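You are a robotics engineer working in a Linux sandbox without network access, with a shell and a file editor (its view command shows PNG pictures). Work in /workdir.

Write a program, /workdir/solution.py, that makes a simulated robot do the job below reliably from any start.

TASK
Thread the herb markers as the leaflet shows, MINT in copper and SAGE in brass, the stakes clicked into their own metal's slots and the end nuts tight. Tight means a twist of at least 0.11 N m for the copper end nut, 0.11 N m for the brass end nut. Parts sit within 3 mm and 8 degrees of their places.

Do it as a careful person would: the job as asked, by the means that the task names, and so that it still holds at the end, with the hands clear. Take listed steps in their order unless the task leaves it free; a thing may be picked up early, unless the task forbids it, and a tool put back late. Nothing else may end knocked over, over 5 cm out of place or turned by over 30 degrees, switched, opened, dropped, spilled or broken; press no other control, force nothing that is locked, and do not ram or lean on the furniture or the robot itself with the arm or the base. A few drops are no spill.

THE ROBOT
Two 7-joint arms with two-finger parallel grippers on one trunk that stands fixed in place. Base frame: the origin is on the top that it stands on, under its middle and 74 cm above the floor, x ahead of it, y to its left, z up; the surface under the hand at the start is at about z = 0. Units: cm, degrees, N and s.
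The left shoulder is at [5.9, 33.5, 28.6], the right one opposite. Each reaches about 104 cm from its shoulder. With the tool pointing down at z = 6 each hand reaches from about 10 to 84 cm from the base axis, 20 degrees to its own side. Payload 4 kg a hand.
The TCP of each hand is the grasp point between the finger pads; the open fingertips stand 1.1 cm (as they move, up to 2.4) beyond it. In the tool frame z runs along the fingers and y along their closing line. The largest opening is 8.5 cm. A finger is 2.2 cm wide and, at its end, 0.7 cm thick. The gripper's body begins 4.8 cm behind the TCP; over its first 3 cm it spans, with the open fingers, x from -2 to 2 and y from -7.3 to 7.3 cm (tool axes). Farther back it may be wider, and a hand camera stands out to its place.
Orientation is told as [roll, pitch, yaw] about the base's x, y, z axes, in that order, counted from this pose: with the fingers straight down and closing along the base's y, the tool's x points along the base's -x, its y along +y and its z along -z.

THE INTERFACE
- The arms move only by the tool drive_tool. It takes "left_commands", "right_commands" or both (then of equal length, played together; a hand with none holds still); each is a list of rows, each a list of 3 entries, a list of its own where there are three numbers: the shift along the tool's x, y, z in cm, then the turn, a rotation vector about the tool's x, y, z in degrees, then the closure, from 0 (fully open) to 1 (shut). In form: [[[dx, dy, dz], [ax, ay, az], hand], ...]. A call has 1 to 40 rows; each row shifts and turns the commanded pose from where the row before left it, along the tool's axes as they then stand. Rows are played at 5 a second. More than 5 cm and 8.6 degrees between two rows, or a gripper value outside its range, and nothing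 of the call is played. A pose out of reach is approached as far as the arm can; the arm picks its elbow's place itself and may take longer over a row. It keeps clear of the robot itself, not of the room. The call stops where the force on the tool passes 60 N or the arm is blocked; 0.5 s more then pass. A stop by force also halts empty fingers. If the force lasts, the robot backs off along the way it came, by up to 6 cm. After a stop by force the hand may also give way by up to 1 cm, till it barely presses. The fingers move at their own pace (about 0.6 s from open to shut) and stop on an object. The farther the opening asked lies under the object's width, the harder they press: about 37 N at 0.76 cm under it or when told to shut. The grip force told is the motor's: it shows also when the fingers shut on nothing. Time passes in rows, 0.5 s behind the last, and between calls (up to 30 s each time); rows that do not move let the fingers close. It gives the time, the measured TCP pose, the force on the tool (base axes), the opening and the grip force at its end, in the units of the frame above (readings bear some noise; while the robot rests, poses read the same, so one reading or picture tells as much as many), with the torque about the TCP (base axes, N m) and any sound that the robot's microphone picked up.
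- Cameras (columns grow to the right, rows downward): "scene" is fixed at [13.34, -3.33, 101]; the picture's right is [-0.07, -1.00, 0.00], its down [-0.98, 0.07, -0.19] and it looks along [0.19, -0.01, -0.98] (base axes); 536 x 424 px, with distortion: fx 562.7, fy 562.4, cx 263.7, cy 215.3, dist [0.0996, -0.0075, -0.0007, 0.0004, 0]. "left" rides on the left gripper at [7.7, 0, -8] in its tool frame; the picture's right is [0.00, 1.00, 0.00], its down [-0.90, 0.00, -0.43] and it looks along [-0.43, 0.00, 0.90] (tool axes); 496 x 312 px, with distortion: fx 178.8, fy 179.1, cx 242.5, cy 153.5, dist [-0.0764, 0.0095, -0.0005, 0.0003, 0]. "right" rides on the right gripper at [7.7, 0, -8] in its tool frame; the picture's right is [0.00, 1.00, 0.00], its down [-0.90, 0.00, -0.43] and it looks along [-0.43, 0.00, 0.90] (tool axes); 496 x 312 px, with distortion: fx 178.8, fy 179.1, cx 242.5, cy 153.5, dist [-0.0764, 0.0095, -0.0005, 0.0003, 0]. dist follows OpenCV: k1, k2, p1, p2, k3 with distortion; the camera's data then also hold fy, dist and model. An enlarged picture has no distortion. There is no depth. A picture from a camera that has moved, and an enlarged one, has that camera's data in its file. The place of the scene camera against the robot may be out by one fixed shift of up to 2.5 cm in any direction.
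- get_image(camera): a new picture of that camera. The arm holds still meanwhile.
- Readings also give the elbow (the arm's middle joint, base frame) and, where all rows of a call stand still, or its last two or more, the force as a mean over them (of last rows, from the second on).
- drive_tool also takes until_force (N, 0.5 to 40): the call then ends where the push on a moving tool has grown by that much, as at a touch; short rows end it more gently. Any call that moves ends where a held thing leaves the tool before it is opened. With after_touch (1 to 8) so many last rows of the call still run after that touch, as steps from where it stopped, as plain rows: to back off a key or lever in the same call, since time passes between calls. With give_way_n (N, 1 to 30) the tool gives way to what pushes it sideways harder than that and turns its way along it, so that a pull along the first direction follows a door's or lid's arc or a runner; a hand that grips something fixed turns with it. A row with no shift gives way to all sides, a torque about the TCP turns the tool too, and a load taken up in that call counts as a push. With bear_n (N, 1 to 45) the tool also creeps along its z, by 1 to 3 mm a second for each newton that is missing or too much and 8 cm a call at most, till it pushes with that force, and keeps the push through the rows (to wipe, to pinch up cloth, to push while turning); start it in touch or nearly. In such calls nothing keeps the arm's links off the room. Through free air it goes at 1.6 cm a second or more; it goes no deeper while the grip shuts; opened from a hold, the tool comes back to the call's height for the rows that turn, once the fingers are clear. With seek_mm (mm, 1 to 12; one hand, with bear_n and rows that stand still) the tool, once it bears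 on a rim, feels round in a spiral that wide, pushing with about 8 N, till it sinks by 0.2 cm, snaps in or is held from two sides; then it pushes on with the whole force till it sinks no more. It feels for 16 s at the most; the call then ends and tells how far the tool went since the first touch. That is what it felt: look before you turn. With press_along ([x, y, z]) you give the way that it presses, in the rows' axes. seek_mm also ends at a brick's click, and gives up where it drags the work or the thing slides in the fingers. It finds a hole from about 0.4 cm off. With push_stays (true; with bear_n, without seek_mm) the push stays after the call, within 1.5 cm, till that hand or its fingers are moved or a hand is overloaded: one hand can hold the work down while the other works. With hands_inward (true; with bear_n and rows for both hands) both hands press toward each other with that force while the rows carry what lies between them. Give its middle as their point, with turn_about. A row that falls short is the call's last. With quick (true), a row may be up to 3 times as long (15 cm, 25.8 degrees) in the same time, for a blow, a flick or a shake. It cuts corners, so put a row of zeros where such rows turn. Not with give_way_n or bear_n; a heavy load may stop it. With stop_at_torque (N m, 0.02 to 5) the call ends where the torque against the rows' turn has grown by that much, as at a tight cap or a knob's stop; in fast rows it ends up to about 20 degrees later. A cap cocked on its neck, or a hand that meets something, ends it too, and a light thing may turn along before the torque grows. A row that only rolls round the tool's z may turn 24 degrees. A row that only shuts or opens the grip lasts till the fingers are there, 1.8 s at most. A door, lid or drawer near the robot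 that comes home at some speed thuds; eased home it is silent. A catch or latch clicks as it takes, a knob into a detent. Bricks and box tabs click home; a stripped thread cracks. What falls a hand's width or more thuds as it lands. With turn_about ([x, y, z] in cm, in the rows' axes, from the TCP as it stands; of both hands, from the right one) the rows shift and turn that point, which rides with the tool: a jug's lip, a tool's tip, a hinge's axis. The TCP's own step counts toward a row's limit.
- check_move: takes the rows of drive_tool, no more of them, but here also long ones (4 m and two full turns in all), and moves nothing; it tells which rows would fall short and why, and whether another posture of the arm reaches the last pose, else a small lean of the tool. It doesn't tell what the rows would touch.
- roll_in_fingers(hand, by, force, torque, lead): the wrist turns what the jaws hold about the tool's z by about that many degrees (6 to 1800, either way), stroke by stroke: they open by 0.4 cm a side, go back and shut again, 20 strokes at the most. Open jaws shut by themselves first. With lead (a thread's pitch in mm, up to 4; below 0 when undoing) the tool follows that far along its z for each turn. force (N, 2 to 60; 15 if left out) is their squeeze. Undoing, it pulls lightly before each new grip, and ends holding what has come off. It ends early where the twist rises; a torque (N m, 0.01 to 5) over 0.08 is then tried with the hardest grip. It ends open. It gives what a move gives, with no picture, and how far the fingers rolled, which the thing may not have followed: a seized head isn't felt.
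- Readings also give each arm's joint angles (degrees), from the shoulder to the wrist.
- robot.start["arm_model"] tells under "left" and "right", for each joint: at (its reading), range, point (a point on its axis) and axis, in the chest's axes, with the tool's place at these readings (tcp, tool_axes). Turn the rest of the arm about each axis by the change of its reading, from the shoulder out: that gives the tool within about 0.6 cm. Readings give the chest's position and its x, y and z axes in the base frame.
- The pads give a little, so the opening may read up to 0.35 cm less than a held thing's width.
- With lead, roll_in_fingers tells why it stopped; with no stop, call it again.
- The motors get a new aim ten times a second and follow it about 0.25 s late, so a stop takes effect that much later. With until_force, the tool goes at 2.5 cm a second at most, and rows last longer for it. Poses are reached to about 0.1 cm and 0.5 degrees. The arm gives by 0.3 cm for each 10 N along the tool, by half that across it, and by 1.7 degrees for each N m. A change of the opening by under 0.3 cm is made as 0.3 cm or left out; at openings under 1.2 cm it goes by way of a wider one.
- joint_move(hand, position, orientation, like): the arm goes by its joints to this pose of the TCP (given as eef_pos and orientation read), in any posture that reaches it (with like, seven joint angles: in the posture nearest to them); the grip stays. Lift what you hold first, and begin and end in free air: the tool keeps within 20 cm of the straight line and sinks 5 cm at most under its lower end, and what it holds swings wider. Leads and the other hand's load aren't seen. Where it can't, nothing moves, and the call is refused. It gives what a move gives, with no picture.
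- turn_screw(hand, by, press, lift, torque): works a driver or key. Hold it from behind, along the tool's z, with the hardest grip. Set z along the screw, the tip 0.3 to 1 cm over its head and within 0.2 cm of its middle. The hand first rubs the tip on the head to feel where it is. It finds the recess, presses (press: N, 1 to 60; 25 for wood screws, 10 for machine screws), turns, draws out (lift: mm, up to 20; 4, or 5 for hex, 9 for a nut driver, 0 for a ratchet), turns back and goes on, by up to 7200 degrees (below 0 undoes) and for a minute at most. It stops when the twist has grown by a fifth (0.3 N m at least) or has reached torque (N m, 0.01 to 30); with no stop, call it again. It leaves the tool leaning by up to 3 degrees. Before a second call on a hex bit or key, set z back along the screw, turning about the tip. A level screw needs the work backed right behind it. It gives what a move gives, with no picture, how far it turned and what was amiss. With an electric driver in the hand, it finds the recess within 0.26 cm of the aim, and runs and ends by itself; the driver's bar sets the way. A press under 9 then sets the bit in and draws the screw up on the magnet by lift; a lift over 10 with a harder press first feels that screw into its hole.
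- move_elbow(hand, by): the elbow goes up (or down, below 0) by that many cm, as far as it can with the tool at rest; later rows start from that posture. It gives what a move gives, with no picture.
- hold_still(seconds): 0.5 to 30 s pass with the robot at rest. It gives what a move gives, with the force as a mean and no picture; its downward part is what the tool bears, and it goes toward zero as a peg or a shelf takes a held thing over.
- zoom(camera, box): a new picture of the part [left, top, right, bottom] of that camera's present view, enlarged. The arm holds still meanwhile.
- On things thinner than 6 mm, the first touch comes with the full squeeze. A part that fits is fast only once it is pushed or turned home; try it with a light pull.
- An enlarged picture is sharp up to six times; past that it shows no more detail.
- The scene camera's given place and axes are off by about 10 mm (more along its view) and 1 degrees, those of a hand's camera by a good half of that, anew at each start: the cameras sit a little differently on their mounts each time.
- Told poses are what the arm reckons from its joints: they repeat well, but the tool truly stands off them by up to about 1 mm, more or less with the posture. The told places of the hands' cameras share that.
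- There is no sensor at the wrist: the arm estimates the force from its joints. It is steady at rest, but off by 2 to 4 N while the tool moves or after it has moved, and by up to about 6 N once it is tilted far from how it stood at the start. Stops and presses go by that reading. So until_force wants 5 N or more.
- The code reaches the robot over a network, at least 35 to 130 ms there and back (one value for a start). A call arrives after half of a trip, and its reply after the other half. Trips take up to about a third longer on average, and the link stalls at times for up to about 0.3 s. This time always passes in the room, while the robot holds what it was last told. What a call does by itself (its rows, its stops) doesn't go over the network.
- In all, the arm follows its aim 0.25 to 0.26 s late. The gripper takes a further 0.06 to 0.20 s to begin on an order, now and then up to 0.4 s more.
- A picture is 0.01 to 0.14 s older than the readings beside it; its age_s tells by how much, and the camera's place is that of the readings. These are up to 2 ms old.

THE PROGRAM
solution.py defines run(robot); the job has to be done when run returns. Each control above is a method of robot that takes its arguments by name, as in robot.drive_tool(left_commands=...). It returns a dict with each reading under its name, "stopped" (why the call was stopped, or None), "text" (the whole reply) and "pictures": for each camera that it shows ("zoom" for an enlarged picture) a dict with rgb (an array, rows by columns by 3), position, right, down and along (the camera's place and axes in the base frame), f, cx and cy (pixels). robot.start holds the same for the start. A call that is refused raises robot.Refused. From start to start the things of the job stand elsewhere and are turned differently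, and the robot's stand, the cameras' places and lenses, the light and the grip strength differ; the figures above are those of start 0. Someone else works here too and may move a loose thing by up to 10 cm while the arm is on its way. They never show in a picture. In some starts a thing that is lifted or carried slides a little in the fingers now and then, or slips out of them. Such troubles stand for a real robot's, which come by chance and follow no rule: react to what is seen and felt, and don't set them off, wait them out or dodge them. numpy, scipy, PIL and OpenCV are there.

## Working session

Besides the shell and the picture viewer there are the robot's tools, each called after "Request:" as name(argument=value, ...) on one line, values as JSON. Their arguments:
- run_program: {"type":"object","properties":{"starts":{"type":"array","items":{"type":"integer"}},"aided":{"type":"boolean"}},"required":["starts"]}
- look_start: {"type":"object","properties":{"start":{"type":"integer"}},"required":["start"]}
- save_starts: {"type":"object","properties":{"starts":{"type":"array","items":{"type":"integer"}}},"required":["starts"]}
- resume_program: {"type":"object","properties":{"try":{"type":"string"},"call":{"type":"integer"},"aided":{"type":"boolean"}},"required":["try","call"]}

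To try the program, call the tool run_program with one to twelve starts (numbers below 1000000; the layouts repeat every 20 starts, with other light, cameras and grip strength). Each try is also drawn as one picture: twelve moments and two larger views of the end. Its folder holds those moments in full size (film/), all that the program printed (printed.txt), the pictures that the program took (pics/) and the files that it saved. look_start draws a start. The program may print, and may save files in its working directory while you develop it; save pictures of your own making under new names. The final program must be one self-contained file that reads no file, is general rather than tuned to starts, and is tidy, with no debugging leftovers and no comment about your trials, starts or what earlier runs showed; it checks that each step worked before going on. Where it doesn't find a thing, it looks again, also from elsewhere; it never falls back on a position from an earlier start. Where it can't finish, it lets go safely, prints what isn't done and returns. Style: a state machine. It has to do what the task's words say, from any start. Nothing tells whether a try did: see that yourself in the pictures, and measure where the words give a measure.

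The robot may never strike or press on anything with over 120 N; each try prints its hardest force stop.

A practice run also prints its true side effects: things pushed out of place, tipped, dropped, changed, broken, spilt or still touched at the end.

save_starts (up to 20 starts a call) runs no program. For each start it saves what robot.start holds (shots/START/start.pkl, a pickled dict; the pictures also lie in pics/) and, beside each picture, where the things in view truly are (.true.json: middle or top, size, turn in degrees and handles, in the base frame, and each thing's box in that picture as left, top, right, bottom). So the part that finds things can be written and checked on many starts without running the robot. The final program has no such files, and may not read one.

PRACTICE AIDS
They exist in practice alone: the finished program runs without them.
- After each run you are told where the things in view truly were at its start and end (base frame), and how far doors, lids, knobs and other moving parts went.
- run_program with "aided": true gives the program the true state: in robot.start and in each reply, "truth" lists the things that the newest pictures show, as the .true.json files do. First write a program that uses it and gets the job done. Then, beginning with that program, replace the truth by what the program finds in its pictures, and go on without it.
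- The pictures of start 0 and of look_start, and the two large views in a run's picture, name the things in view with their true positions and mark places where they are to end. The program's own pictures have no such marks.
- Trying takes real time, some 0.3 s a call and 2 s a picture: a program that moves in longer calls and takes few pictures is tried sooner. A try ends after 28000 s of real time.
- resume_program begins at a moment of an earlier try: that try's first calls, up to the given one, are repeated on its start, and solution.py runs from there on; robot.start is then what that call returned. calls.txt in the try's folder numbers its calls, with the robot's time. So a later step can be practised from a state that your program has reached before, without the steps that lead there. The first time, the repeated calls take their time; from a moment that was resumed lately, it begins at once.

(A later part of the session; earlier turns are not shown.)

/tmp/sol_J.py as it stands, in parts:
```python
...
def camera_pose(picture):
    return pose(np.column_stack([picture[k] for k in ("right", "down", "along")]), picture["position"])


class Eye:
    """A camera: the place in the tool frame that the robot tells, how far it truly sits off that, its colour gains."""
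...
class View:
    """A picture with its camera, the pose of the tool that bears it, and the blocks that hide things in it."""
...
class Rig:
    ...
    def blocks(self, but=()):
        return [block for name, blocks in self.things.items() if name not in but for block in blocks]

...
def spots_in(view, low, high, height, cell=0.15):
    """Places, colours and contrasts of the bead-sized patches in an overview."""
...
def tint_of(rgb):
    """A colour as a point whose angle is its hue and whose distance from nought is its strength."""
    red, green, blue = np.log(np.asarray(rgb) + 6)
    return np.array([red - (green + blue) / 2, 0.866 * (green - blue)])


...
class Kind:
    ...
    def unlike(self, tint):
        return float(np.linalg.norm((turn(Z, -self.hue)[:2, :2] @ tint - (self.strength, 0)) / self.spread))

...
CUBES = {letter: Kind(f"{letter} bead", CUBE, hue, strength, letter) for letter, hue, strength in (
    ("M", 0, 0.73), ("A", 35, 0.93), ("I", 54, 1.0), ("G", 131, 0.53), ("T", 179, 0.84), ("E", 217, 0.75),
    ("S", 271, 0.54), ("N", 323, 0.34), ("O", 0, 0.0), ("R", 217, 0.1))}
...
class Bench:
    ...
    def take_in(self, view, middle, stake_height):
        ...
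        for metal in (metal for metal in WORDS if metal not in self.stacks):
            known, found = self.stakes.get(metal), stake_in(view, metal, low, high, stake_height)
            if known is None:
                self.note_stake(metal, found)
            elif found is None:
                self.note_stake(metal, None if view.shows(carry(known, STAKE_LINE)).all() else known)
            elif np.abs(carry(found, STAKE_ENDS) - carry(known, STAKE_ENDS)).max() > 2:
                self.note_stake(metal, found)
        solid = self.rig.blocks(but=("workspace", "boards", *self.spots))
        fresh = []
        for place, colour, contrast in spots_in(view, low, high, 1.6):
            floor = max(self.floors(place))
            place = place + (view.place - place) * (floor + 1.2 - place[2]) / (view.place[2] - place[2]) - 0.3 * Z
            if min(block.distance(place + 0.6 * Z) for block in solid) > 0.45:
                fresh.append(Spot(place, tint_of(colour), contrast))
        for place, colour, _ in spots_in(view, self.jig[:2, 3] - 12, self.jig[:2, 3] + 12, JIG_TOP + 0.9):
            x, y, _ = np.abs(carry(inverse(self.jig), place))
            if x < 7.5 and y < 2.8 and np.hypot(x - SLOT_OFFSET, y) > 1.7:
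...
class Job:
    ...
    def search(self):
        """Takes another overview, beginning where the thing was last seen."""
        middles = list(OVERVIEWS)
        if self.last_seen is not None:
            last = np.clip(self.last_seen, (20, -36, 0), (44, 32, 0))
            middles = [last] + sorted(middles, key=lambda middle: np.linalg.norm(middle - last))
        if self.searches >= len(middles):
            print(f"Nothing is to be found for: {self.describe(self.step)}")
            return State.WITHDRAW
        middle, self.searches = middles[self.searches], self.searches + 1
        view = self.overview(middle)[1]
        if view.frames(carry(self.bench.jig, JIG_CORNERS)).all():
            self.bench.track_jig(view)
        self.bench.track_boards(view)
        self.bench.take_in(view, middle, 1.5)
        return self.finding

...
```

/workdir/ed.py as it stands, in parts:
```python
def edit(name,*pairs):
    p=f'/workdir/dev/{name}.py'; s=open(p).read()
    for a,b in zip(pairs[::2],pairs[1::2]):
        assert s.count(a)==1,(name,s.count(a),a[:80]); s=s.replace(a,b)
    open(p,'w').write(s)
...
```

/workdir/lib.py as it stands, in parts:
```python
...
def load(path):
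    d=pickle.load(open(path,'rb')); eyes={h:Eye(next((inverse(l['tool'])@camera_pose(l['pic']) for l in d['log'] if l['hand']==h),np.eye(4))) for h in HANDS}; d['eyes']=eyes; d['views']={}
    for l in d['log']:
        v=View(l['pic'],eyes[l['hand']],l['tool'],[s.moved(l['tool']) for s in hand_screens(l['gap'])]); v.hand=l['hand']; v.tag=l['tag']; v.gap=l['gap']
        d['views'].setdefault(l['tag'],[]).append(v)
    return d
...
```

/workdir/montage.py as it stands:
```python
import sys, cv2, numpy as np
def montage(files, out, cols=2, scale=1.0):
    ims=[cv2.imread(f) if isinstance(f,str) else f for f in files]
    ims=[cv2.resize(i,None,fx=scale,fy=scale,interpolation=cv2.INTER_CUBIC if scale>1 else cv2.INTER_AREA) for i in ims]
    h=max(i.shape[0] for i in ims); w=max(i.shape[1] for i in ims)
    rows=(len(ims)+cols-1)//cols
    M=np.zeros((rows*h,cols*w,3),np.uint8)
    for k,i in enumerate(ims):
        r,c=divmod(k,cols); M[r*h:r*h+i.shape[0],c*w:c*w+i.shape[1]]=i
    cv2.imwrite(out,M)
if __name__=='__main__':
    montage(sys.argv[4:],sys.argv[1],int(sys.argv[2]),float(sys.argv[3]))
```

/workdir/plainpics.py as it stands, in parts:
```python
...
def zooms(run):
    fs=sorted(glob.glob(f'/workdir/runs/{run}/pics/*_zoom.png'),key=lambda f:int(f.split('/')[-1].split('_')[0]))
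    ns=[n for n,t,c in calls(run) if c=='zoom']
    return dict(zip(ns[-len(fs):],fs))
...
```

View /workdir/v/m.png

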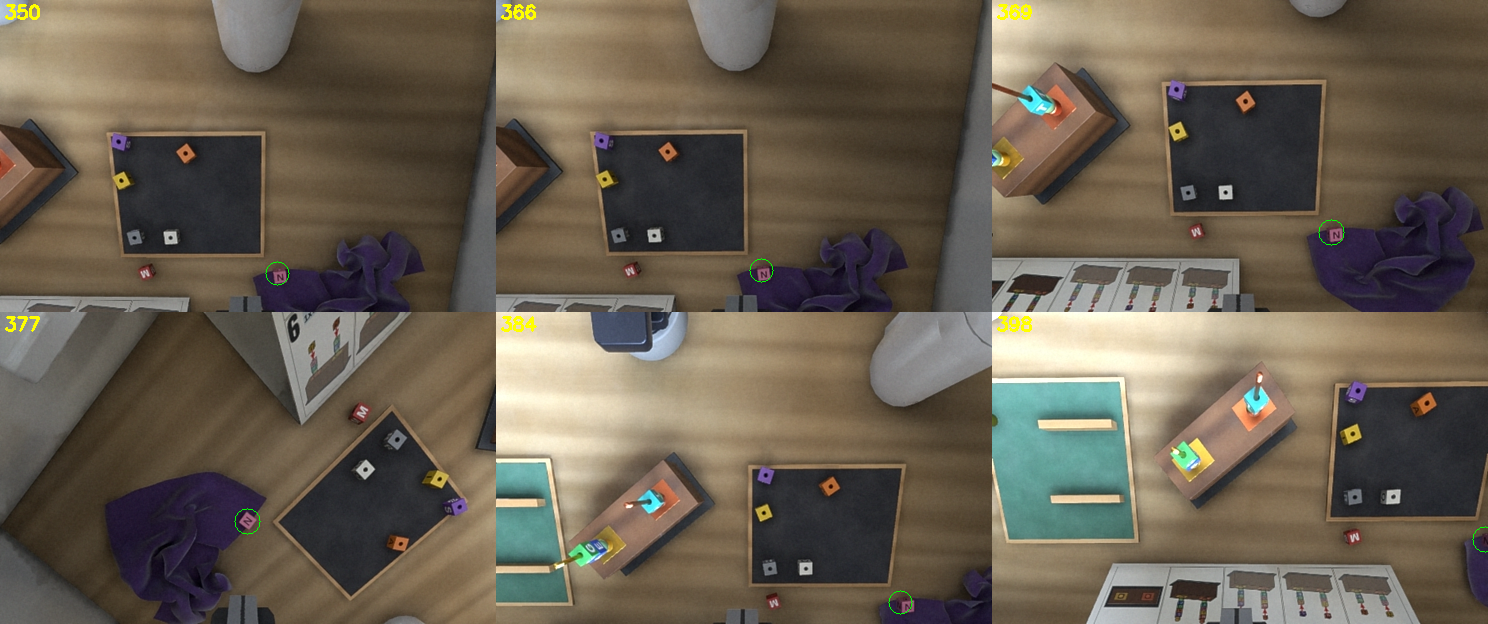

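```bash
cd /workdir && grep -n "class Heaps" -A48 solution.py; grep -n "^def spots_in" -A36 solution.py; grep -n "^class Spot" -A32 solution.py; grep -n "^def plan_grasp" -B62 -A50 solution.py; grep -n "cloths\|^LOW\|HIGH =" solution.py; sed -n 345,352p runs/054_start205/calls.txt
```

```text
1057:class Heaps:
1058-    """Crumpled cloths: large patches unlike the table in colour, taken to rise from their edges."""
1059-
1060-    CELL, SLOPE, TOP = 0.5, 1.2, 11.0
1061-
1062-    def __init__(self, views, known):
1063-        votes = 0
1064-        self.corner = HIGH + 12
1065-        for view in views:
1066-            above = from_above(view, LOW - 12, self.corner, 0.0, self.CELL)
1067-            free = above.seen & ~np.any([block.hides(view.place, above.plane) for block in known], axis=0)
1068-            colour = chroma(above.rgb)
1069-            odd = np.linalg.norm(colour - np.median(colour[free], axis=0), axis=-1) > 0.13
1070-            votes = votes + free * np.where(odd, 1.0, -1.0)
1071-        cloth = ndimage.binary_opening(ndimage.binary_closing(votes > 0, iterations=1), np.ones((7, 7)))
1072-        cloth = ndimage.distance_transform_edt(ndimage.distance_transform_edt(~cloth) <= 4) > 4
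1073-        cloth[0, 0] = True
1074-        self.outside = self.CELL * (ndimage.distance_transform_edt(~cloth) - ndimage.distance_transform_edt(cloth))
1075-
1076-    def distance(self, points):
1077-        cells = np.clip(np.round((self.corner - points[..., :2]) / self.CELL), 0, np.array(self.outside.shape) - 1)
1078-        outside = self.outside[tuple(np.moveaxis(cells.astype(int), -1, 0))]
1079-        heights = points[..., 2]
1080-        return np.maximum((self.SLOPE * outside + heights - 1.5) / np.hypot(self.SLOPE, 1), heights - self.TOP)
1081-
1082-
1083-def beside(image, offset):
1084-    """The image with each pixel replaced by the one that lies so many columns and rows from it."""
1085-    return cv2.warpAffine(image, np.column_stack([np.eye(2), np.round(offset)]), image.shape[1::-1],
1086-                          flags=cv2.WARP_INVERSE_MAP, borderMode=cv2.BORDER_REPLICATE)
1087-
1088-
1089-def bead_contrast(rgb, cell):
1090-    """How far each place in a picture from above is unlike all round it, and closed in by an edge on all sides."""
1091-    light = np.log(cv2.GaussianBlur(rgb, (0, 0), 0.1 / cell) + 10)
1092-    mean = light.mean(axis=2, keepdims=True)
1093-    features = np.concatenate([2.0 * (light - mean), 0.8 * mean], axis=2)
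1094-    inner, slopes = cv2.GaussianBlur(features, (0, 0), 0.25 / cell), np.gradient(features, axis=(1, 0))
1095-    ways, unlike, closed = turn(Z, np.arange(0, 360, 7.5))[:, :2, 0], np.inf, np.inf
1096-    for way in ways:
1097-        unlike = np.minimum(unlike, np.linalg.norm(inner - beside(inner, 2.1 / cell * way), axis=2))
1098-    for way in ways[::3]:
1099-        edge = np.linalg.norm(np.tensordot(way, slopes, 1), axis=2)
1100-        closed = np.minimum(closed, np.max([beside(edge, far / cell * way) for far in np.linspace(0.7, 1.3, 5)], 0))
1101-    return cv2.GaussianBlur(unlike, (0, 0), 0.5 / cell) / 3 + cv2.GaussianBlur(closed, (0, 0), 0.3 / cell) * 0.4 / cell
1102-
1103-
1104-def spots_in(view, low, high, height, cell=0.15):
1105-    """Places, colours and contrasts of the bead-sized patches in an overview."""
1104:def spots_in(view, low, high, height, cell=0.15):
1105-    """Places, colours and contrasts of the bead-sized patches in an overview."""
1106-    above = from_above(view, low, high, height, cell)
1107-    contrast = bead_contrast(above.rgb, cell) * ndimage.binary_erosion(above.seen, iterations=int(1 / cell))
1108-    peaks = (contrast == ndimage.maximum_filter(contrast, int(2.4 / cell))) & (contrast > 0.125)
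1109-    disc = grid(*[np.arange(-4, 5)] * 2)
1110-    disc = disc[np.abs(np.hypot(*disc.T) - 3.5) < 1] * 0.15 / cell
1111-    return [(above.plane[v, u], np.median(sample(above.rgb, (disc + (u, v))[None])[0], axis=0), contrast[v, u])
1112-            for v, u in np.argwhere(peaks)]
1113-
1114-
1115-# ---------------------------------------------------------------- telling the small parts apart
1116-
1117-def oval(half_x, half_y, first, last):
1118-    angles = np.radians(np.linspace(first, last, 15))
1119-    return [*zip(half_x * np.cos(angles), half_y * np.sin(angles))]
1120-
1121-
1122-STROKES = {
1123-    "M": [[(-.45, -.45), (-.42, .45), (0, -.45), (.42, .45), (.45, -.45)]],
1124-    "I": [[(0, -.45), (0, .45)]],
1125-    "N": [[(-.35, -.45), (-.34, .45), (.34, -.45), (.35, .45)]],
1126-    "T": [[(-.37, .44), (.37, .44)], [(0, .44), (0, -.45)]],
1127-    "S": [[(.31, .3), (.2, .43), (0, .46), (-.21, .41), (-.3, .25), (-.21, .1), (.25, -.04), (.35, -.22), (.26, -.4),
1128-           (0, -.46), (-.24, -.41), (-.35, -.28)]],
1129-    "A": [[(-.41, -.45), (0, .47), (.41, -.45)], [(-.27, -.17), (.27, -.17)]],
1130-    "G": [oval(.41, .45, 40, 320) + [(.42, -.28), (.42, -.05), (.1, -.05)]],
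1131-    "E": [[(.33, .44), (-.32, .44), (-.32, -.44), (.36, -.44)], [(-.32, 0), (.3, 0)]],
1132-    "O": [oval(.42, .45, 0, 360)],
1133-    "R": [[(-.38, -.45), (-.38, .44), (.1, .44), (.28, .37), (.33, .2), (.27, .04), (.1, -.04), (-.38, -.04)],
1134-          [(.08, -.04), (.36, -.45)]],
1135-    "hole": [oval(.2, .2, 0, 360), [(-.1, 0), (.1, 0)]],
1136-}
1137-DARK_MARKS = ("I", "N", "A", "O", "hole")
1138-FACE_STEPS = np.linspace(-0.77, 0.77, 18)
1139-FACES = [(X, Z), (Y, Z), (-X, Z), (-Y, Z), (Z, X), (-Z, X)]
1140-FACE_POINTS = np.array([0.9 * out + grid(-FACE_STEPS, FACE_STEPS) @ [up, np.cross(up, out)] for out, up in FACES])
1466:class Spot:
1467-    """Something bead-sized. Its kind and pose are known once it has been looked at closely."""
1468-
1469-    def __init__(self, place, tint, contrast=1.0):
1470-        self.place, self.tint, self.faintness = place, tint, max(1 - contrast / 0.3, 0)
1471-        self.kind = self.frame = None
1472-        self.looks, self.grasps = [], []
1473-
1474-    def doubt(self, kind):
1475-        """How unlikely it is that a closer look will show this kind of part."""
1476-        return kind.unlike(self.tint) + 1.5 * self.faintness + 1.2 * len(self.looks) + 2.0 * (self.kind is not None)
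1477-
1478-    def block(self):
1479-        if self.kind is None:
1480-            return Block(pose(place=self.place), (0, 0, 0), 1.35)
1481-        if self.kind.letter:
1482-            return Block(self.frame, (0.8, 0.8, 0.8), 0.25)
1483-        return Block(self.frame, (0, 0, self.kind.half - 0.5), self.kind.radius + 0.15)
1484-
1485-
1486-class Bench:
1487-    """The things on the table; it tells the rig what is in the way of its arms and cameras."""
1488-
1489-    def __init__(self, rig):
1490-        self.rig, self.jig, self.leaflet, self.back_wall, self.cloths = rig, None, [], [], []
1491-        self.boards, self.stakes, self.stacks, self.spots = {}, {}, {}, []
1492-        rig.things = {"workspace": WORKSPACE, "unknown": [UNKNOWN]}
1493-
1494-    def seat(self, metal):
1495-        return self.jig @ pose(place=(SLOT_OFFSET if metal == "copper" else -SLOT_OFFSET, 0, 0))
1496-
1497-    def stack_height(self, metal):
1498-        return COLLAR + sum(2 * kind.half for kind in self.stacks[metal])
1696-def swept(tools, width, spare, backs):
1697-    """The hand at each tool pose, both open and shut on a width, and open on its way there from so far back."""
1698-    on_the_way = [place_balls(tools @ pose(place=-back * Z), padded_hand(width + spare)) for back in backs]
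1699-    return np.concatenate([place_balls(tools, padded_hand(width, width + spare)), *on_the_way], axis=1)
1700-
1701-
1702-def readiness(kind, held, width):
1703-    """A held part's tilt as a share of what threading allows; infinite if it is held badly in another way."""
1704-    held = kind.righted(held, -Z)
1705-    tips = carry(inverse(held), grid((-PAD_HALF, PAD_HALF), (-width / 2, width / 2), [fingertip(width)]))
1706-    if tips[:, 2].min() < 0.05 - kind.half or width > WIDEST or abs(held[0, 3]) > OFF_CENTRE:
1707-        return np.inf
1708-    return angle_between(held[:3, 2], -Z) / (8 if kind.shape is NUT else 18)
1709-
1710-
1711-def landings(kind, held, width):
1712-    """For each lean of the tool, the cost of putting a held part down like that, and the TCP's height for it."""
1713-    ups = LEANING_UPS @ held[:3, :3]
1714-    upright = np.abs(ups[:, 2]) if kind.reversible else ups[:, 2]
1715-    lying = np.abs(ups[:, :2]).max(axis=1) if kind.letter else np.linalg.norm(ups[:, :2], axis=1)
1716-    tilts = np.degrees(np.arccos(np.clip([upright, lying], -1, 1)))
1717-    costs = np.where(tilts <= 20, (tilts / 12) ** 2 + [[0], [8]], 14 + tilts / 10).min(axis=0)
1718-    resting = kind.depth(ups) - LEANING_UPS @ held[:3, 3]
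1719-    pads = PAD_HALF * np.abs(LEANING_UPS[:, 0]) - fingertip(width) * LEANING_UPS[:, 2]
1720-    drops = np.maximum(pads + 0.15 - resting, 0.03)
1721-    return costs + (LEANS / 45) ** 2 + 2 * drops + 12 * (drops > 0.6), resting + drops
1722-
1723-
1724-def stake_balls(held):
1725-    return np.column_stack([carry(held, np.linspace(*STAKE_ENDS, 14)), np.full(14, 0.7)])
1726-
1727-
1728-def stake_landings(held):
1729-    lowest = (LEANING_UPS @ stake_balls(held)[:, :3].T).min(axis=1)
1730-    return 6 * np.abs(LEANING_UPS @ held[:3, 2]), 1.0 - lowest
1731-
1732-
1733-def prospect(kind, held, width):
1734-    """What it will cost to get a part that is held like this on to its rod."""
1735-    tilt = readiness(kind, held, width)
1736-    return 3 * tilt if tilt < 0.7 else 4 + landings(kind, held, width)[0].min()
1737-
1738-
1739-def pinches(kind, frame):
1740-    """Closing lines for the fingers: each with the part's width, its axes once squeezed, and a cost."""
1741-    axes = frame[:3, :3]
1742-    if kind.letter:
1743-        lines = [(sign * axis, 2 * kind.half) for axis in axes.T for sign in (1, -1)]
1744-    else:
1745-        level = unit(np.cross(axes[:, 2], Z) + 1e-3 * np.cross(axes[:, 2], X))
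1746-        lines = [(line, 2 * kind.radius) for line in turn(axes[:, 2], np.arange(0, 360, 15)) @ level]
1747-        lines += [(sign * axes[:, 2], 2 * kind.half) for sign in (1, -1)]
1748-    for line, width in lines:
1749-        slope = abs(angle_between(line, Z) - 90)
1750-        for share in ((1, 0.5, 0) if kind.letter and slope > 10 else (1,)) if slope < 42 else ():
1751-            levelled = unit(line * (1, 1, share))
1752-            yield levelled, width, swing(line, levelled) @ axes, slope * (0.06 - 0.04 * share)
1753-        for askew in (-30, -15, 15, 30, 45) if slope < 10 and (kind.letter or abs(axes[2, 2]) < 0.5) else ():
1754-            crooked = turn(Z, askew) @ line
1755-            yield crooked, 2 * kind.depth(crooked @ axes), axes, 10
1756-
1757-
1758:def plan_grasp(rig, hand, spot):
1759-    """The grasp of a part that promises the least trouble, or None."""
1760-    kind, options = spot.kind, []
1761-    for line, width, axes, cost in pinches(kind, spot.frame):
1762-        down = unit(line * line[2] - Z)
1763-        for lean in np.arange(-30, 61, 5):
1764-            rotation = np.column_stack([np.cross(line, down), line, down]) @ turn(Y, lean)
1765-            held = pose(rotation.T @ axes, (0, 0, fingertip(width) - kind.hold))
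1766-            repeats = sum(turn_between(pose(rotation), tool) < 35 for tool in spot.grasps)
1767-            own = cost + (lean / 50) ** 2 + 3 * repeats
1768-            outlook = min(prospect(kind, shifted(held, x * X), width) for x in (-0.4, 0, 0.4))
1769-            options.append((own + outlook, own, rotation, axes, width))
1770-    near = {name: [block for block in blocks if block.distance(spot.place) < (16 if isinstance(name, Spot) else 40)]
1771-            for name, blocks in rig.things.items() if name is not spot}
1772-    floors = near.pop("workspace") + near.pop("boards")
1773-    unsure = [block for name in list(near) if name == "cloths" or isinstance(name, Spot) and not name.kind
1774-              for block in near.pop(name)]
1775-    near["leaflet"] = [block.clear_of(spot.place, min(kind.half, kind.radius)) for block in near["leaflet"]]
1776-    things = [block for blocks in near.values() for block in blocks] + rig.robot_blocks(hand)
1777-    deeper = np.array([0, 0.3, 0.6, -0.35] if kind.letter else [0, 0.3, -0.2, -0.4, -0.6])
1778-    offsets, best = grid((0, 0.4, -0.4, 0.7, -0.7, 1, -1), kind.hold + deeper), Grasp(np.inf, *[None] * 6)
1779-    skimpy = 10 * (np.abs(offsets[:, 0]) > OFF_CENTRE) + 10 * (offsets[:, 1] < kind.hold - 0.36)
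1780-    for bound, own, rotation, axes, width in sorted(options, key=lambda option: option[0]):
1781-        if bound >= best.cost:
1782-            break
1783-        tool = pose(rotation, spot.place - rotation[:, 2] * (fingertip(width) - kind.hold))
1784-        posture, strain = rig.posture(hand, [tool @ pose(place=-APPROACH * Z), tool, shifted(tool, LIFT * Z)])
1785-        if bound + strain >= best.cost:
1786-            continue
1787-        for spare in (1.6, 0.8):
1788-            helds = [pose(rotation.T @ axes, (x, 0, fingertip(width) - depth)) for x, depth in offsets]
1789-            tools = np.array([pose(axes, spot.place) @ inverse(held) for held in helds])
1790-            balls = swept(tools, width, spare, (1.2, 3, APPROACH))
1791-            over_floor, room, leeway = clearance(balls, floors), clearance(balls, things), clearance(balls, unsure)
1792-            costs = (own + strain + 0.8 * (spare < 1) + np.abs(offsets[:, 0]) + np.abs(offsets[:, 1] - kind.hold)
1793-                     + 6 * np.maximum(0.28 - over_floor, 0) + 1.5 * np.maximum(1 - np.minimum(room, leeway), 0)
1794-                     + 15 * (leeway < 0.05) + 1.5 * (offsets[:, 1] < 0) + skimpy
1795-                     + 10 * (np.minimum(over_floor - 0.05, room) < 0.05))
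1796-            for k in np.flatnonzero((over_floor > 0) & (room > -0.1)):
1797-                cost = costs[k] + prospect(kind, helds[k], width)
1798-                if cost < best.cost:
1799-                    hover = tools[k] @ pose(place=-APPROACH * Z)
1800-                    best = Grasp(cost, tools[k], hover, posture, width + spare, width, helds[k])
1801-    return best if best.tool is not None else None
1802-
1803-
1804-def righting_strain(rig, hand, kind, part):
1805-    """What it will cost to take a lying part from the side of its top, so that it can be stood up."""
1806-    costs = [8.0]
1807-    for yaw in heading(part[:3, 2]) + np.array([0, 180] if kind.reversible else [0]):
1808-        for rotation in (downward(yaw + 180, -25), downward(yaw, 55)):
999:LOW, HIGH = np.array([4.0, -62.0]), np.array([62.0, 56.0])
1058:    """Crumpled cloths: large patches unlike the table in colour, taken to rise from their edges."""
1490:        self.rig, self.jig, self.leaflet, self.back_wall, self.cloths = rig, None, [], [], []
1509:                  "jig": jig, "leaflet": self.leaflet, "cloths": self.cloths}
1545:        """Finds the boards, the leaflet and the cloths; tells whether they were to be seen."""
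1556:        self.cloths = [Heaps(overviews + wide_views, self.rig.screens + self.board_blocks())]
1773:    unsure = [block for name in list(near) if name == "cloths" or isinstance(name, Spot) and not name.kind
345 664.9 s drive_tool
346 664.9 s zoom
347 666.5 s drive_tool
348 667.3 s joint_move
349 676.2 s joint_move
350 676.2 s zoom
351 679.9 s joint_move
352 682.9 s joint_move
```

```bash
cd /workdir && ls dev; cat build.sh; cat ed.py; ls dev/x_* ; grep -n "def blocks" -A32 solution.py; sed -n 1659,1680p solution.py
```

```text
a_geom.py
b_arm.py
c_room.py
d_view.py
e_fit.py
f_rig.py
g_shapes.py
h_calib.py
i_survey.py
j_parts.py
k_bench.py
l_plan.py
m_job.py
x0.py
x1.py
x2.py
x3.py
x4.py
x5.py
x6.py
x_dev.py
x_dp.py
x_drop.py
x_ds.py
x_fault.py
x_log.py
x_one.py
x_res.py
x_resume.py
x_twist.py
#!/bin/bash
cd /workdir; cat dev/[a-w]_*.py $(for x in "$@"; do echo dev/$x.py; done) > solution.py; python3 -m py_compile solution.py && wc solution.py
def edit(name,*pairs):
    p=f'/workdir/dev/{name}.py'; s=open(p).read()
    for a,b in zip(pairs[::2],pairs[1::2]):
        assert s.count(a)==1,(name,s.count(a),a[:80]); s=s.replace(a,b)
    open(p,'w').write(s)
def between(name,a,b,new):
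    p=f'/workdir/dev/{name}.py'; s=open(p).read(); i=s.index(a); j=s.index(b,i) if b else len(s)
    open(p,'w').write(s[:i]+new+s[j:])
dev/x_dev.py
dev/x_dp.py
dev/x_drop.py
dev/x_ds.py
dev/x_fault.py
dev/x_log.py
dev/x_one.py
dev/x_res.py
dev/x_resume.py
dev/x_twist.py
629:    def blocks(self, but=()):
630-        return [block for name, blocks in self.things.items() if name not in but for block in blocks]
631-
632-    def hand_room(self, hand, tools, gap=None, but=(), load=None):
633-        """The least clearance of the hand and its load at each of the tool poses."""
634-        balls = hand_balls(self.gap(hand) if gap is None else gap)
635-        balls = place_balls(tools, np.vstack([balls, self.loads[hand] if load is None else load]))
636-        return np.minimum(clearance(balls, self.blocks(but)), clearance(balls, self.robot_blocks(hand, True)) - 0.3)
637-
638-    def arm_room(self, hand, joints):
639-        return clearance(arm_balls(self.arms[hand], joints), self.blocks() + self.robot_blocks(hand))
640-
641-    def line_room(self, hand, start, goal):
642-        """The least clearance of the hand on a straight move without a turn."""
643-        return self.hand_room(hand, np.linspace(start, goal, 9)).min()
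644-
645-    def posture(self, hand, tools):
646-        """The best joint angles for the first of the poses that serve for all of them, and their cost."""
647-        arm = self.arms[hand]
648-        options = np.stack([arm.postures(tool, SWIVELS) for tool in tools])
649-        slack = arm.slack(options).min(axis=0)
650-        room = self.arm_room(hand, options.reshape(-1, 7)).reshape(len(tools), -1).min(axis=0)
651-        jumps = np.abs(options - options[0]).max(axis=(0, 2))
652-        lift, twist = options[..., 1].min(axis=0), options[..., 5].min(axis=0)
653-        fit = (slack >= (10, 6, 10, 2.5, 10, 5, 10)).all(axis=1) & (room > 1) & (jumps < 100) & (twist > 12)
654-        fit &= carry(tools[0], -arm.links[2] * Z)[0] > -3
655-        cost = (np.maximum(1 - slack / (30, 20, 30, 10, 30, 20, 40), 0) ** 2).sum(axis=1) * 3
656-        cost += ((SWIVELS - 25) / 50) ** 2 + np.maximum(1 - room / 6, 0)
657-        cost += np.maximum(1 - lift / 15, 0) + np.maximum(1 - twist / 35, 0)
658-        cost += np.abs(options[0] - self.joints(hand)).max(axis=1) / 300
659-        cost += sum(3 * (np.abs(options - joints)[..., :6].max(axis=2).min(axis=0) < 20) for joints in self.met[hand])
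660-        best = int(np.argmin(np.where(fit, cost, np.inf)))
661-        return (options[0, best], float(cost[best])) if fit[best] else (None, np.inf)
    def free_places(self, near):
        """Places where a part can be put down and picked up again from straight above, with their costs."""
        places = grid(np.arange(14, 50, 2.0), np.arange(-42, 43, 2.0), [0.0])
        outside = self.edge_distance(places)
        places[outside < 0, 2] = BOARD_TOP
        room = np.min([block.distance(places + Z) for block in self.rig.blocks(but=("workspace", "boards"))], axis=0)
        from_jig = self.rig.things["jig"][0].distance(places + Z)
        from_arms = np.minimum(*(np.linalg.norm((places - self.rig.arms[h].shoulder)[:, :2], axis=1) for h in HANDS))
        costs = np.linalg.norm((places - near)[:, :2], axis=1) / 25
        costs += np.maximum(5 - room, 0) / 2 + np.maximum(9 - from_jig, 0) / 3
        costs += np.maximum(3.5 - np.abs(outside), 0) / 2 + np.maximum(14 - TRUNK[1].distance(places + Z), 0) / 4
        costs[(room < 2.6) | (np.abs(outside) < 2.2) | (from_arms < 28)] = np.inf
        chosen = []
        while len(chosen) < 24 and np.isfinite(costs.min()):
            chosen.append((costs.min(), places[costs.argmin()]))
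            costs[np.linalg.norm(places - chosen[-1][1], axis=1) < 4.5] = np.inf
        return chosen


# ---------------------------------------------------------------- planning grasps

Grasp = collections.namedtuple("Grasp", "cost tool hover posture opening width held")
```

```bash
cd /workdir && for d in runs/054_start*; do echo $d $(stat -c %y $d/solution.py | cut -c12-19) $(ls -tr $d/pics | head -1 | xargs -I{} stat -c %y $d/pics/{} | cut -c12-19) $(stat -c %y $d/film.png | cut -c12-19); done
python3 - <<'E'
from ed import *
edit('k_bench',
'''        self.boards, self.stakes, self.stacks, self.spots = {}, {}, {}, []
''','''        self.boards, self.stakes, self.stacks, self.spots = {}, {}, {}, []
        self.grounds = ["workspace", "boards"]
''',
'''        solid = self.rig.blocks(but=("workspace", "boards", *self.spots))
''','''        solid = self.rig.blocks(but=(*self.grounds, *self.spots))
''',
'''    """The things on the table; it tells the rig what is in the way of its arms and cameras."""
''','''    """The things on the table; it tells the rig what is in the way of its arms and cameras.

    Its grounds are the things on which loose parts are looked for.
    """
''')
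edit('m_job',
'''        """Takes another overview, beginning where the thing was last seen."""
''','''        """Takes another overview, beginning where the thing was last seen; a second round covers the cloths too."""
''',
'''        if self.searches >= len(middles):
''','''        if self.searches >= len(middles) and "cloths" not in self.bench.grounds:
            self.bench.grounds.append("cloths")
            self.searches = 0
        if self.searches >= len(middles):
''')
E
./build.sh; diff /tmp/sol_J.py solution.py; awk 'length>120' solution.py | wc -l
cat > t131.py <<'E'
from lib import *
import json, plainpics
run='054_start205'
Zs=plainpics.zooms(run)
P=np.array([38.6,36.9,1.0])
for n in (350,366,369,377,384):
    f=Zs[n]; j=json.load(open(f[:-4]+'.json')); j['rgb']=cv2.imread(f)[...,::-1].copy()
    v=View(j,Eye(np.eye(4)),camera_pose(j),[])
    print(n,[(p.round(1).tolist(),round(CUBES['N'].unlike(tint_of(c)),1),round(float(k),2)) for p,c,k in spots_in(v,np.array([28.,30]),np.array([52.,56]),1.6)])
E
python3 t131.py
```

```text
runs/054_start200 08:01:58 00:00:00 00:00:00
runs/054_start201 08:01:59 00:00:00 00:00:00
runs/054_start202 08:02:30 00:00:00 00:00:00
runs/054_start203 08:01:39 00:00:00 00:00:00
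runs/054_start204 08:02:31 00:00:00 00:00:00
runs/054_start205 08:01:58 00:00:00 00:00:00
runs/054_start206 08:01:37 00:00:00 00:00:00
runs/054_start207 08:01:56 00:00:00 00:00:00
runs/054_start208 08:01:39 00:00:00 00:00:00
runs/054_start209 08:01:38 00:00:00 00:00:00
runs/054_start213 08:02:26 00:00:00 00:00:00
  2630  16338 134037 solution.py
1487c1487,1490
<     """The things on the table; it tells the rig what is in the way of its arms and cameras."""
---
>     """The things on the table; it tells the rig what is in the way of its arms and cameras.
> 
>     Its grounds are the things on which loose parts are looked for.
>     """
1491a1495
>         self.grounds = ["workspace", "boards"]
1602c1606
<         solid = self.rig.blocks(but=("workspace", "boards", *self.spots))
---
>         solid = self.rig.blocks(but=(*self.grounds, *self.spots))
2206c2210
<         """Takes another overview, beginning where the thing was last seen."""
---
>         """Takes another overview, beginning where the thing was last seen; a second round covers the cloths too."""
2210a2215,2217
>         if self.searches >= len(middles) and "cloths" not in self.bench.grounds:
>             self.bench.grounds.append("cloths")
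>             self.searches = 0
0
350 [([43.5, 52.9, 1.6], 4.9, 0.13), ([38.8, 37.3, 1.6], 0.7, 0.42), ([37.0, 48.4, 1.6], 4.0, 0.16), ([35.7, 46.6, 1.6], 4.7, 0.18), ([33.9, 47.8, 1.6], 3.2, 0.17), ([33.3, 52.6, 1.6], 1.6, 0.18)]
366 [([44.1, 44.0, 1.6], 3.5, 0.14), ([43.5, 53.0, 1.6], 4.7, 0.16), ([40.9, 54.5, 1.6], 4.1, 0.13), ([38.8, 37.3, 1.6], 0.8, 0.46), ([37.9, 51.8, 1.6], 2.8, 0.14), ([36.9, 48.4, 1.6], 3.6, 0.17), ([35.8, 46.6, 1.6], 4.5, 0.19), ([33.4, 52.7, 1.6], 2.9, 0.21)]
369 [([43.6, 52.6, 1.6], 5.0, 0.15), ([38.8, 37.4, 1.6], 0.7, 0.51), ([38.2, 49.4, 1.6], 4.9, 0.15), ([36.9, 46.3, 1.6], 3.3, 0.16), ([36.7, 53.2, 1.6], 3.5, 0.14), ([36.6, 48.8, 1.6], 4.0, 0.15), ([35.2, 47.2, 1.6], 4.6, 0.18), ([32.8, 52.9, 1.6], 2.2, 0.16)]
377 [([45.1, 50.0, 1.6], 2.4, 0.19), ([43.3, 51.8, 1.6], 5.2, 0.17), ([39.1, 54.2, 1.6], 4.9, 0.14), ([38.8, 36.7, 1.6], 0.6, 0.48), ([37.6, 49.0, 1.6], 5.6, 0.22), ([36.9, 45.8, 1.6], 2.1, 0.18), ([35.7, 51.8, 1.6], 4.8, 0.18), ([34.8, 46.3, 1.6], 4.6, 0.18), ([33.3, 52.3, 1.6], 1.7, 0.15)]
384 [([39.0, 37.7, 1.6], 0.7, 0.43), ([38.4, 47.6, 1.6], 3.6, 0.15), ([36.7, 46.3, 1.6], 3.8, 0.16), ([33.3, 48.2, 1.6], 2.3, 0.13)]
```

```bash
cd /workdir && nproc; for r in 044 045 046 047 048 049 050 051 052 053 054; do n=$(ls -d runs/${r}_* 2>/dev/null | wc -l); echo "$r n=$n start $(stat -c %y runs/${r}_*/solution.py | cut -c12-19 | sort | head -1) end $(stat -c %y runs/${r}_* runs/${r}_*/* | cut -c12-19 | sort | tail -1) calls $(for d in runs/${r}_*; do tail -1 $d/calls.txt | cut -d' ' -f1; done | tr '\n' ' ')"; done; stat -c '%y %n' runs/054_start205/* runs/054_start2?? | cut -c12-19,36-
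```

```text
2
044 n=1 start 23:51:04 end 23:51:40 calls 594 
045 n=10 start 23:52:39 end 23:57:19 calls 558 706 578 606 660 630 37 603 573 844 
046 n=2 start 01:01:46 end 01:53:20 calls 785 713 
047 n=9 start 01:54:25 end 02:53:32 calls 599 657 764 659 638 799 638 633 675 
048 n=9 start 02:55:03 end 03:47:33 calls 628 560 661 581 638 648 607 746 603 
049 n=5 start 03:48:41 end 04:44:22 calls 607 661 571 657 691 
050 n=6 start 05:11:44 end 05:34:40 calls 347 237 234 277 273 338 
051 n=6 start 05:37:35 end 06:17:20 calls 473 603 351 555 575 613 
052 n=4 start 06:19:41 end 06:53:07 calls 321 485 390 466 
053 n=10 start 06:53:50 end 07:53:07 calls 597 720 592 501 661 680 792 613 600 669 
054 n=11 start 08:01:37 end 09:08:21 calls 623 691 763 747 643 487 644 697 818 661 817 
00:00:00 runs/054_start205/calls.txt
08:33:14 runs/054_start205/film
00:00:00 runs/054_start205/film.png
08:32:38 runs/054_start205/pics
08:32:48 runs/054_start205/printed.txt
08:01:58 runs/054_start205/solution.py
08:55:09 runs/054_start200
08:57:50 runs/054_start201
09:02:43 runs/054_start202
09:00:00 runs/054_start203
08:58:16 runs/054_start204
08:33:14 runs/054_start205
08:55:37 runs/054_start206
09:00:48 runs/054_start207
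09:02:52 runs/054_start208
08:55:29 runs/054_start209
09:08:21 runs/054_start213
```

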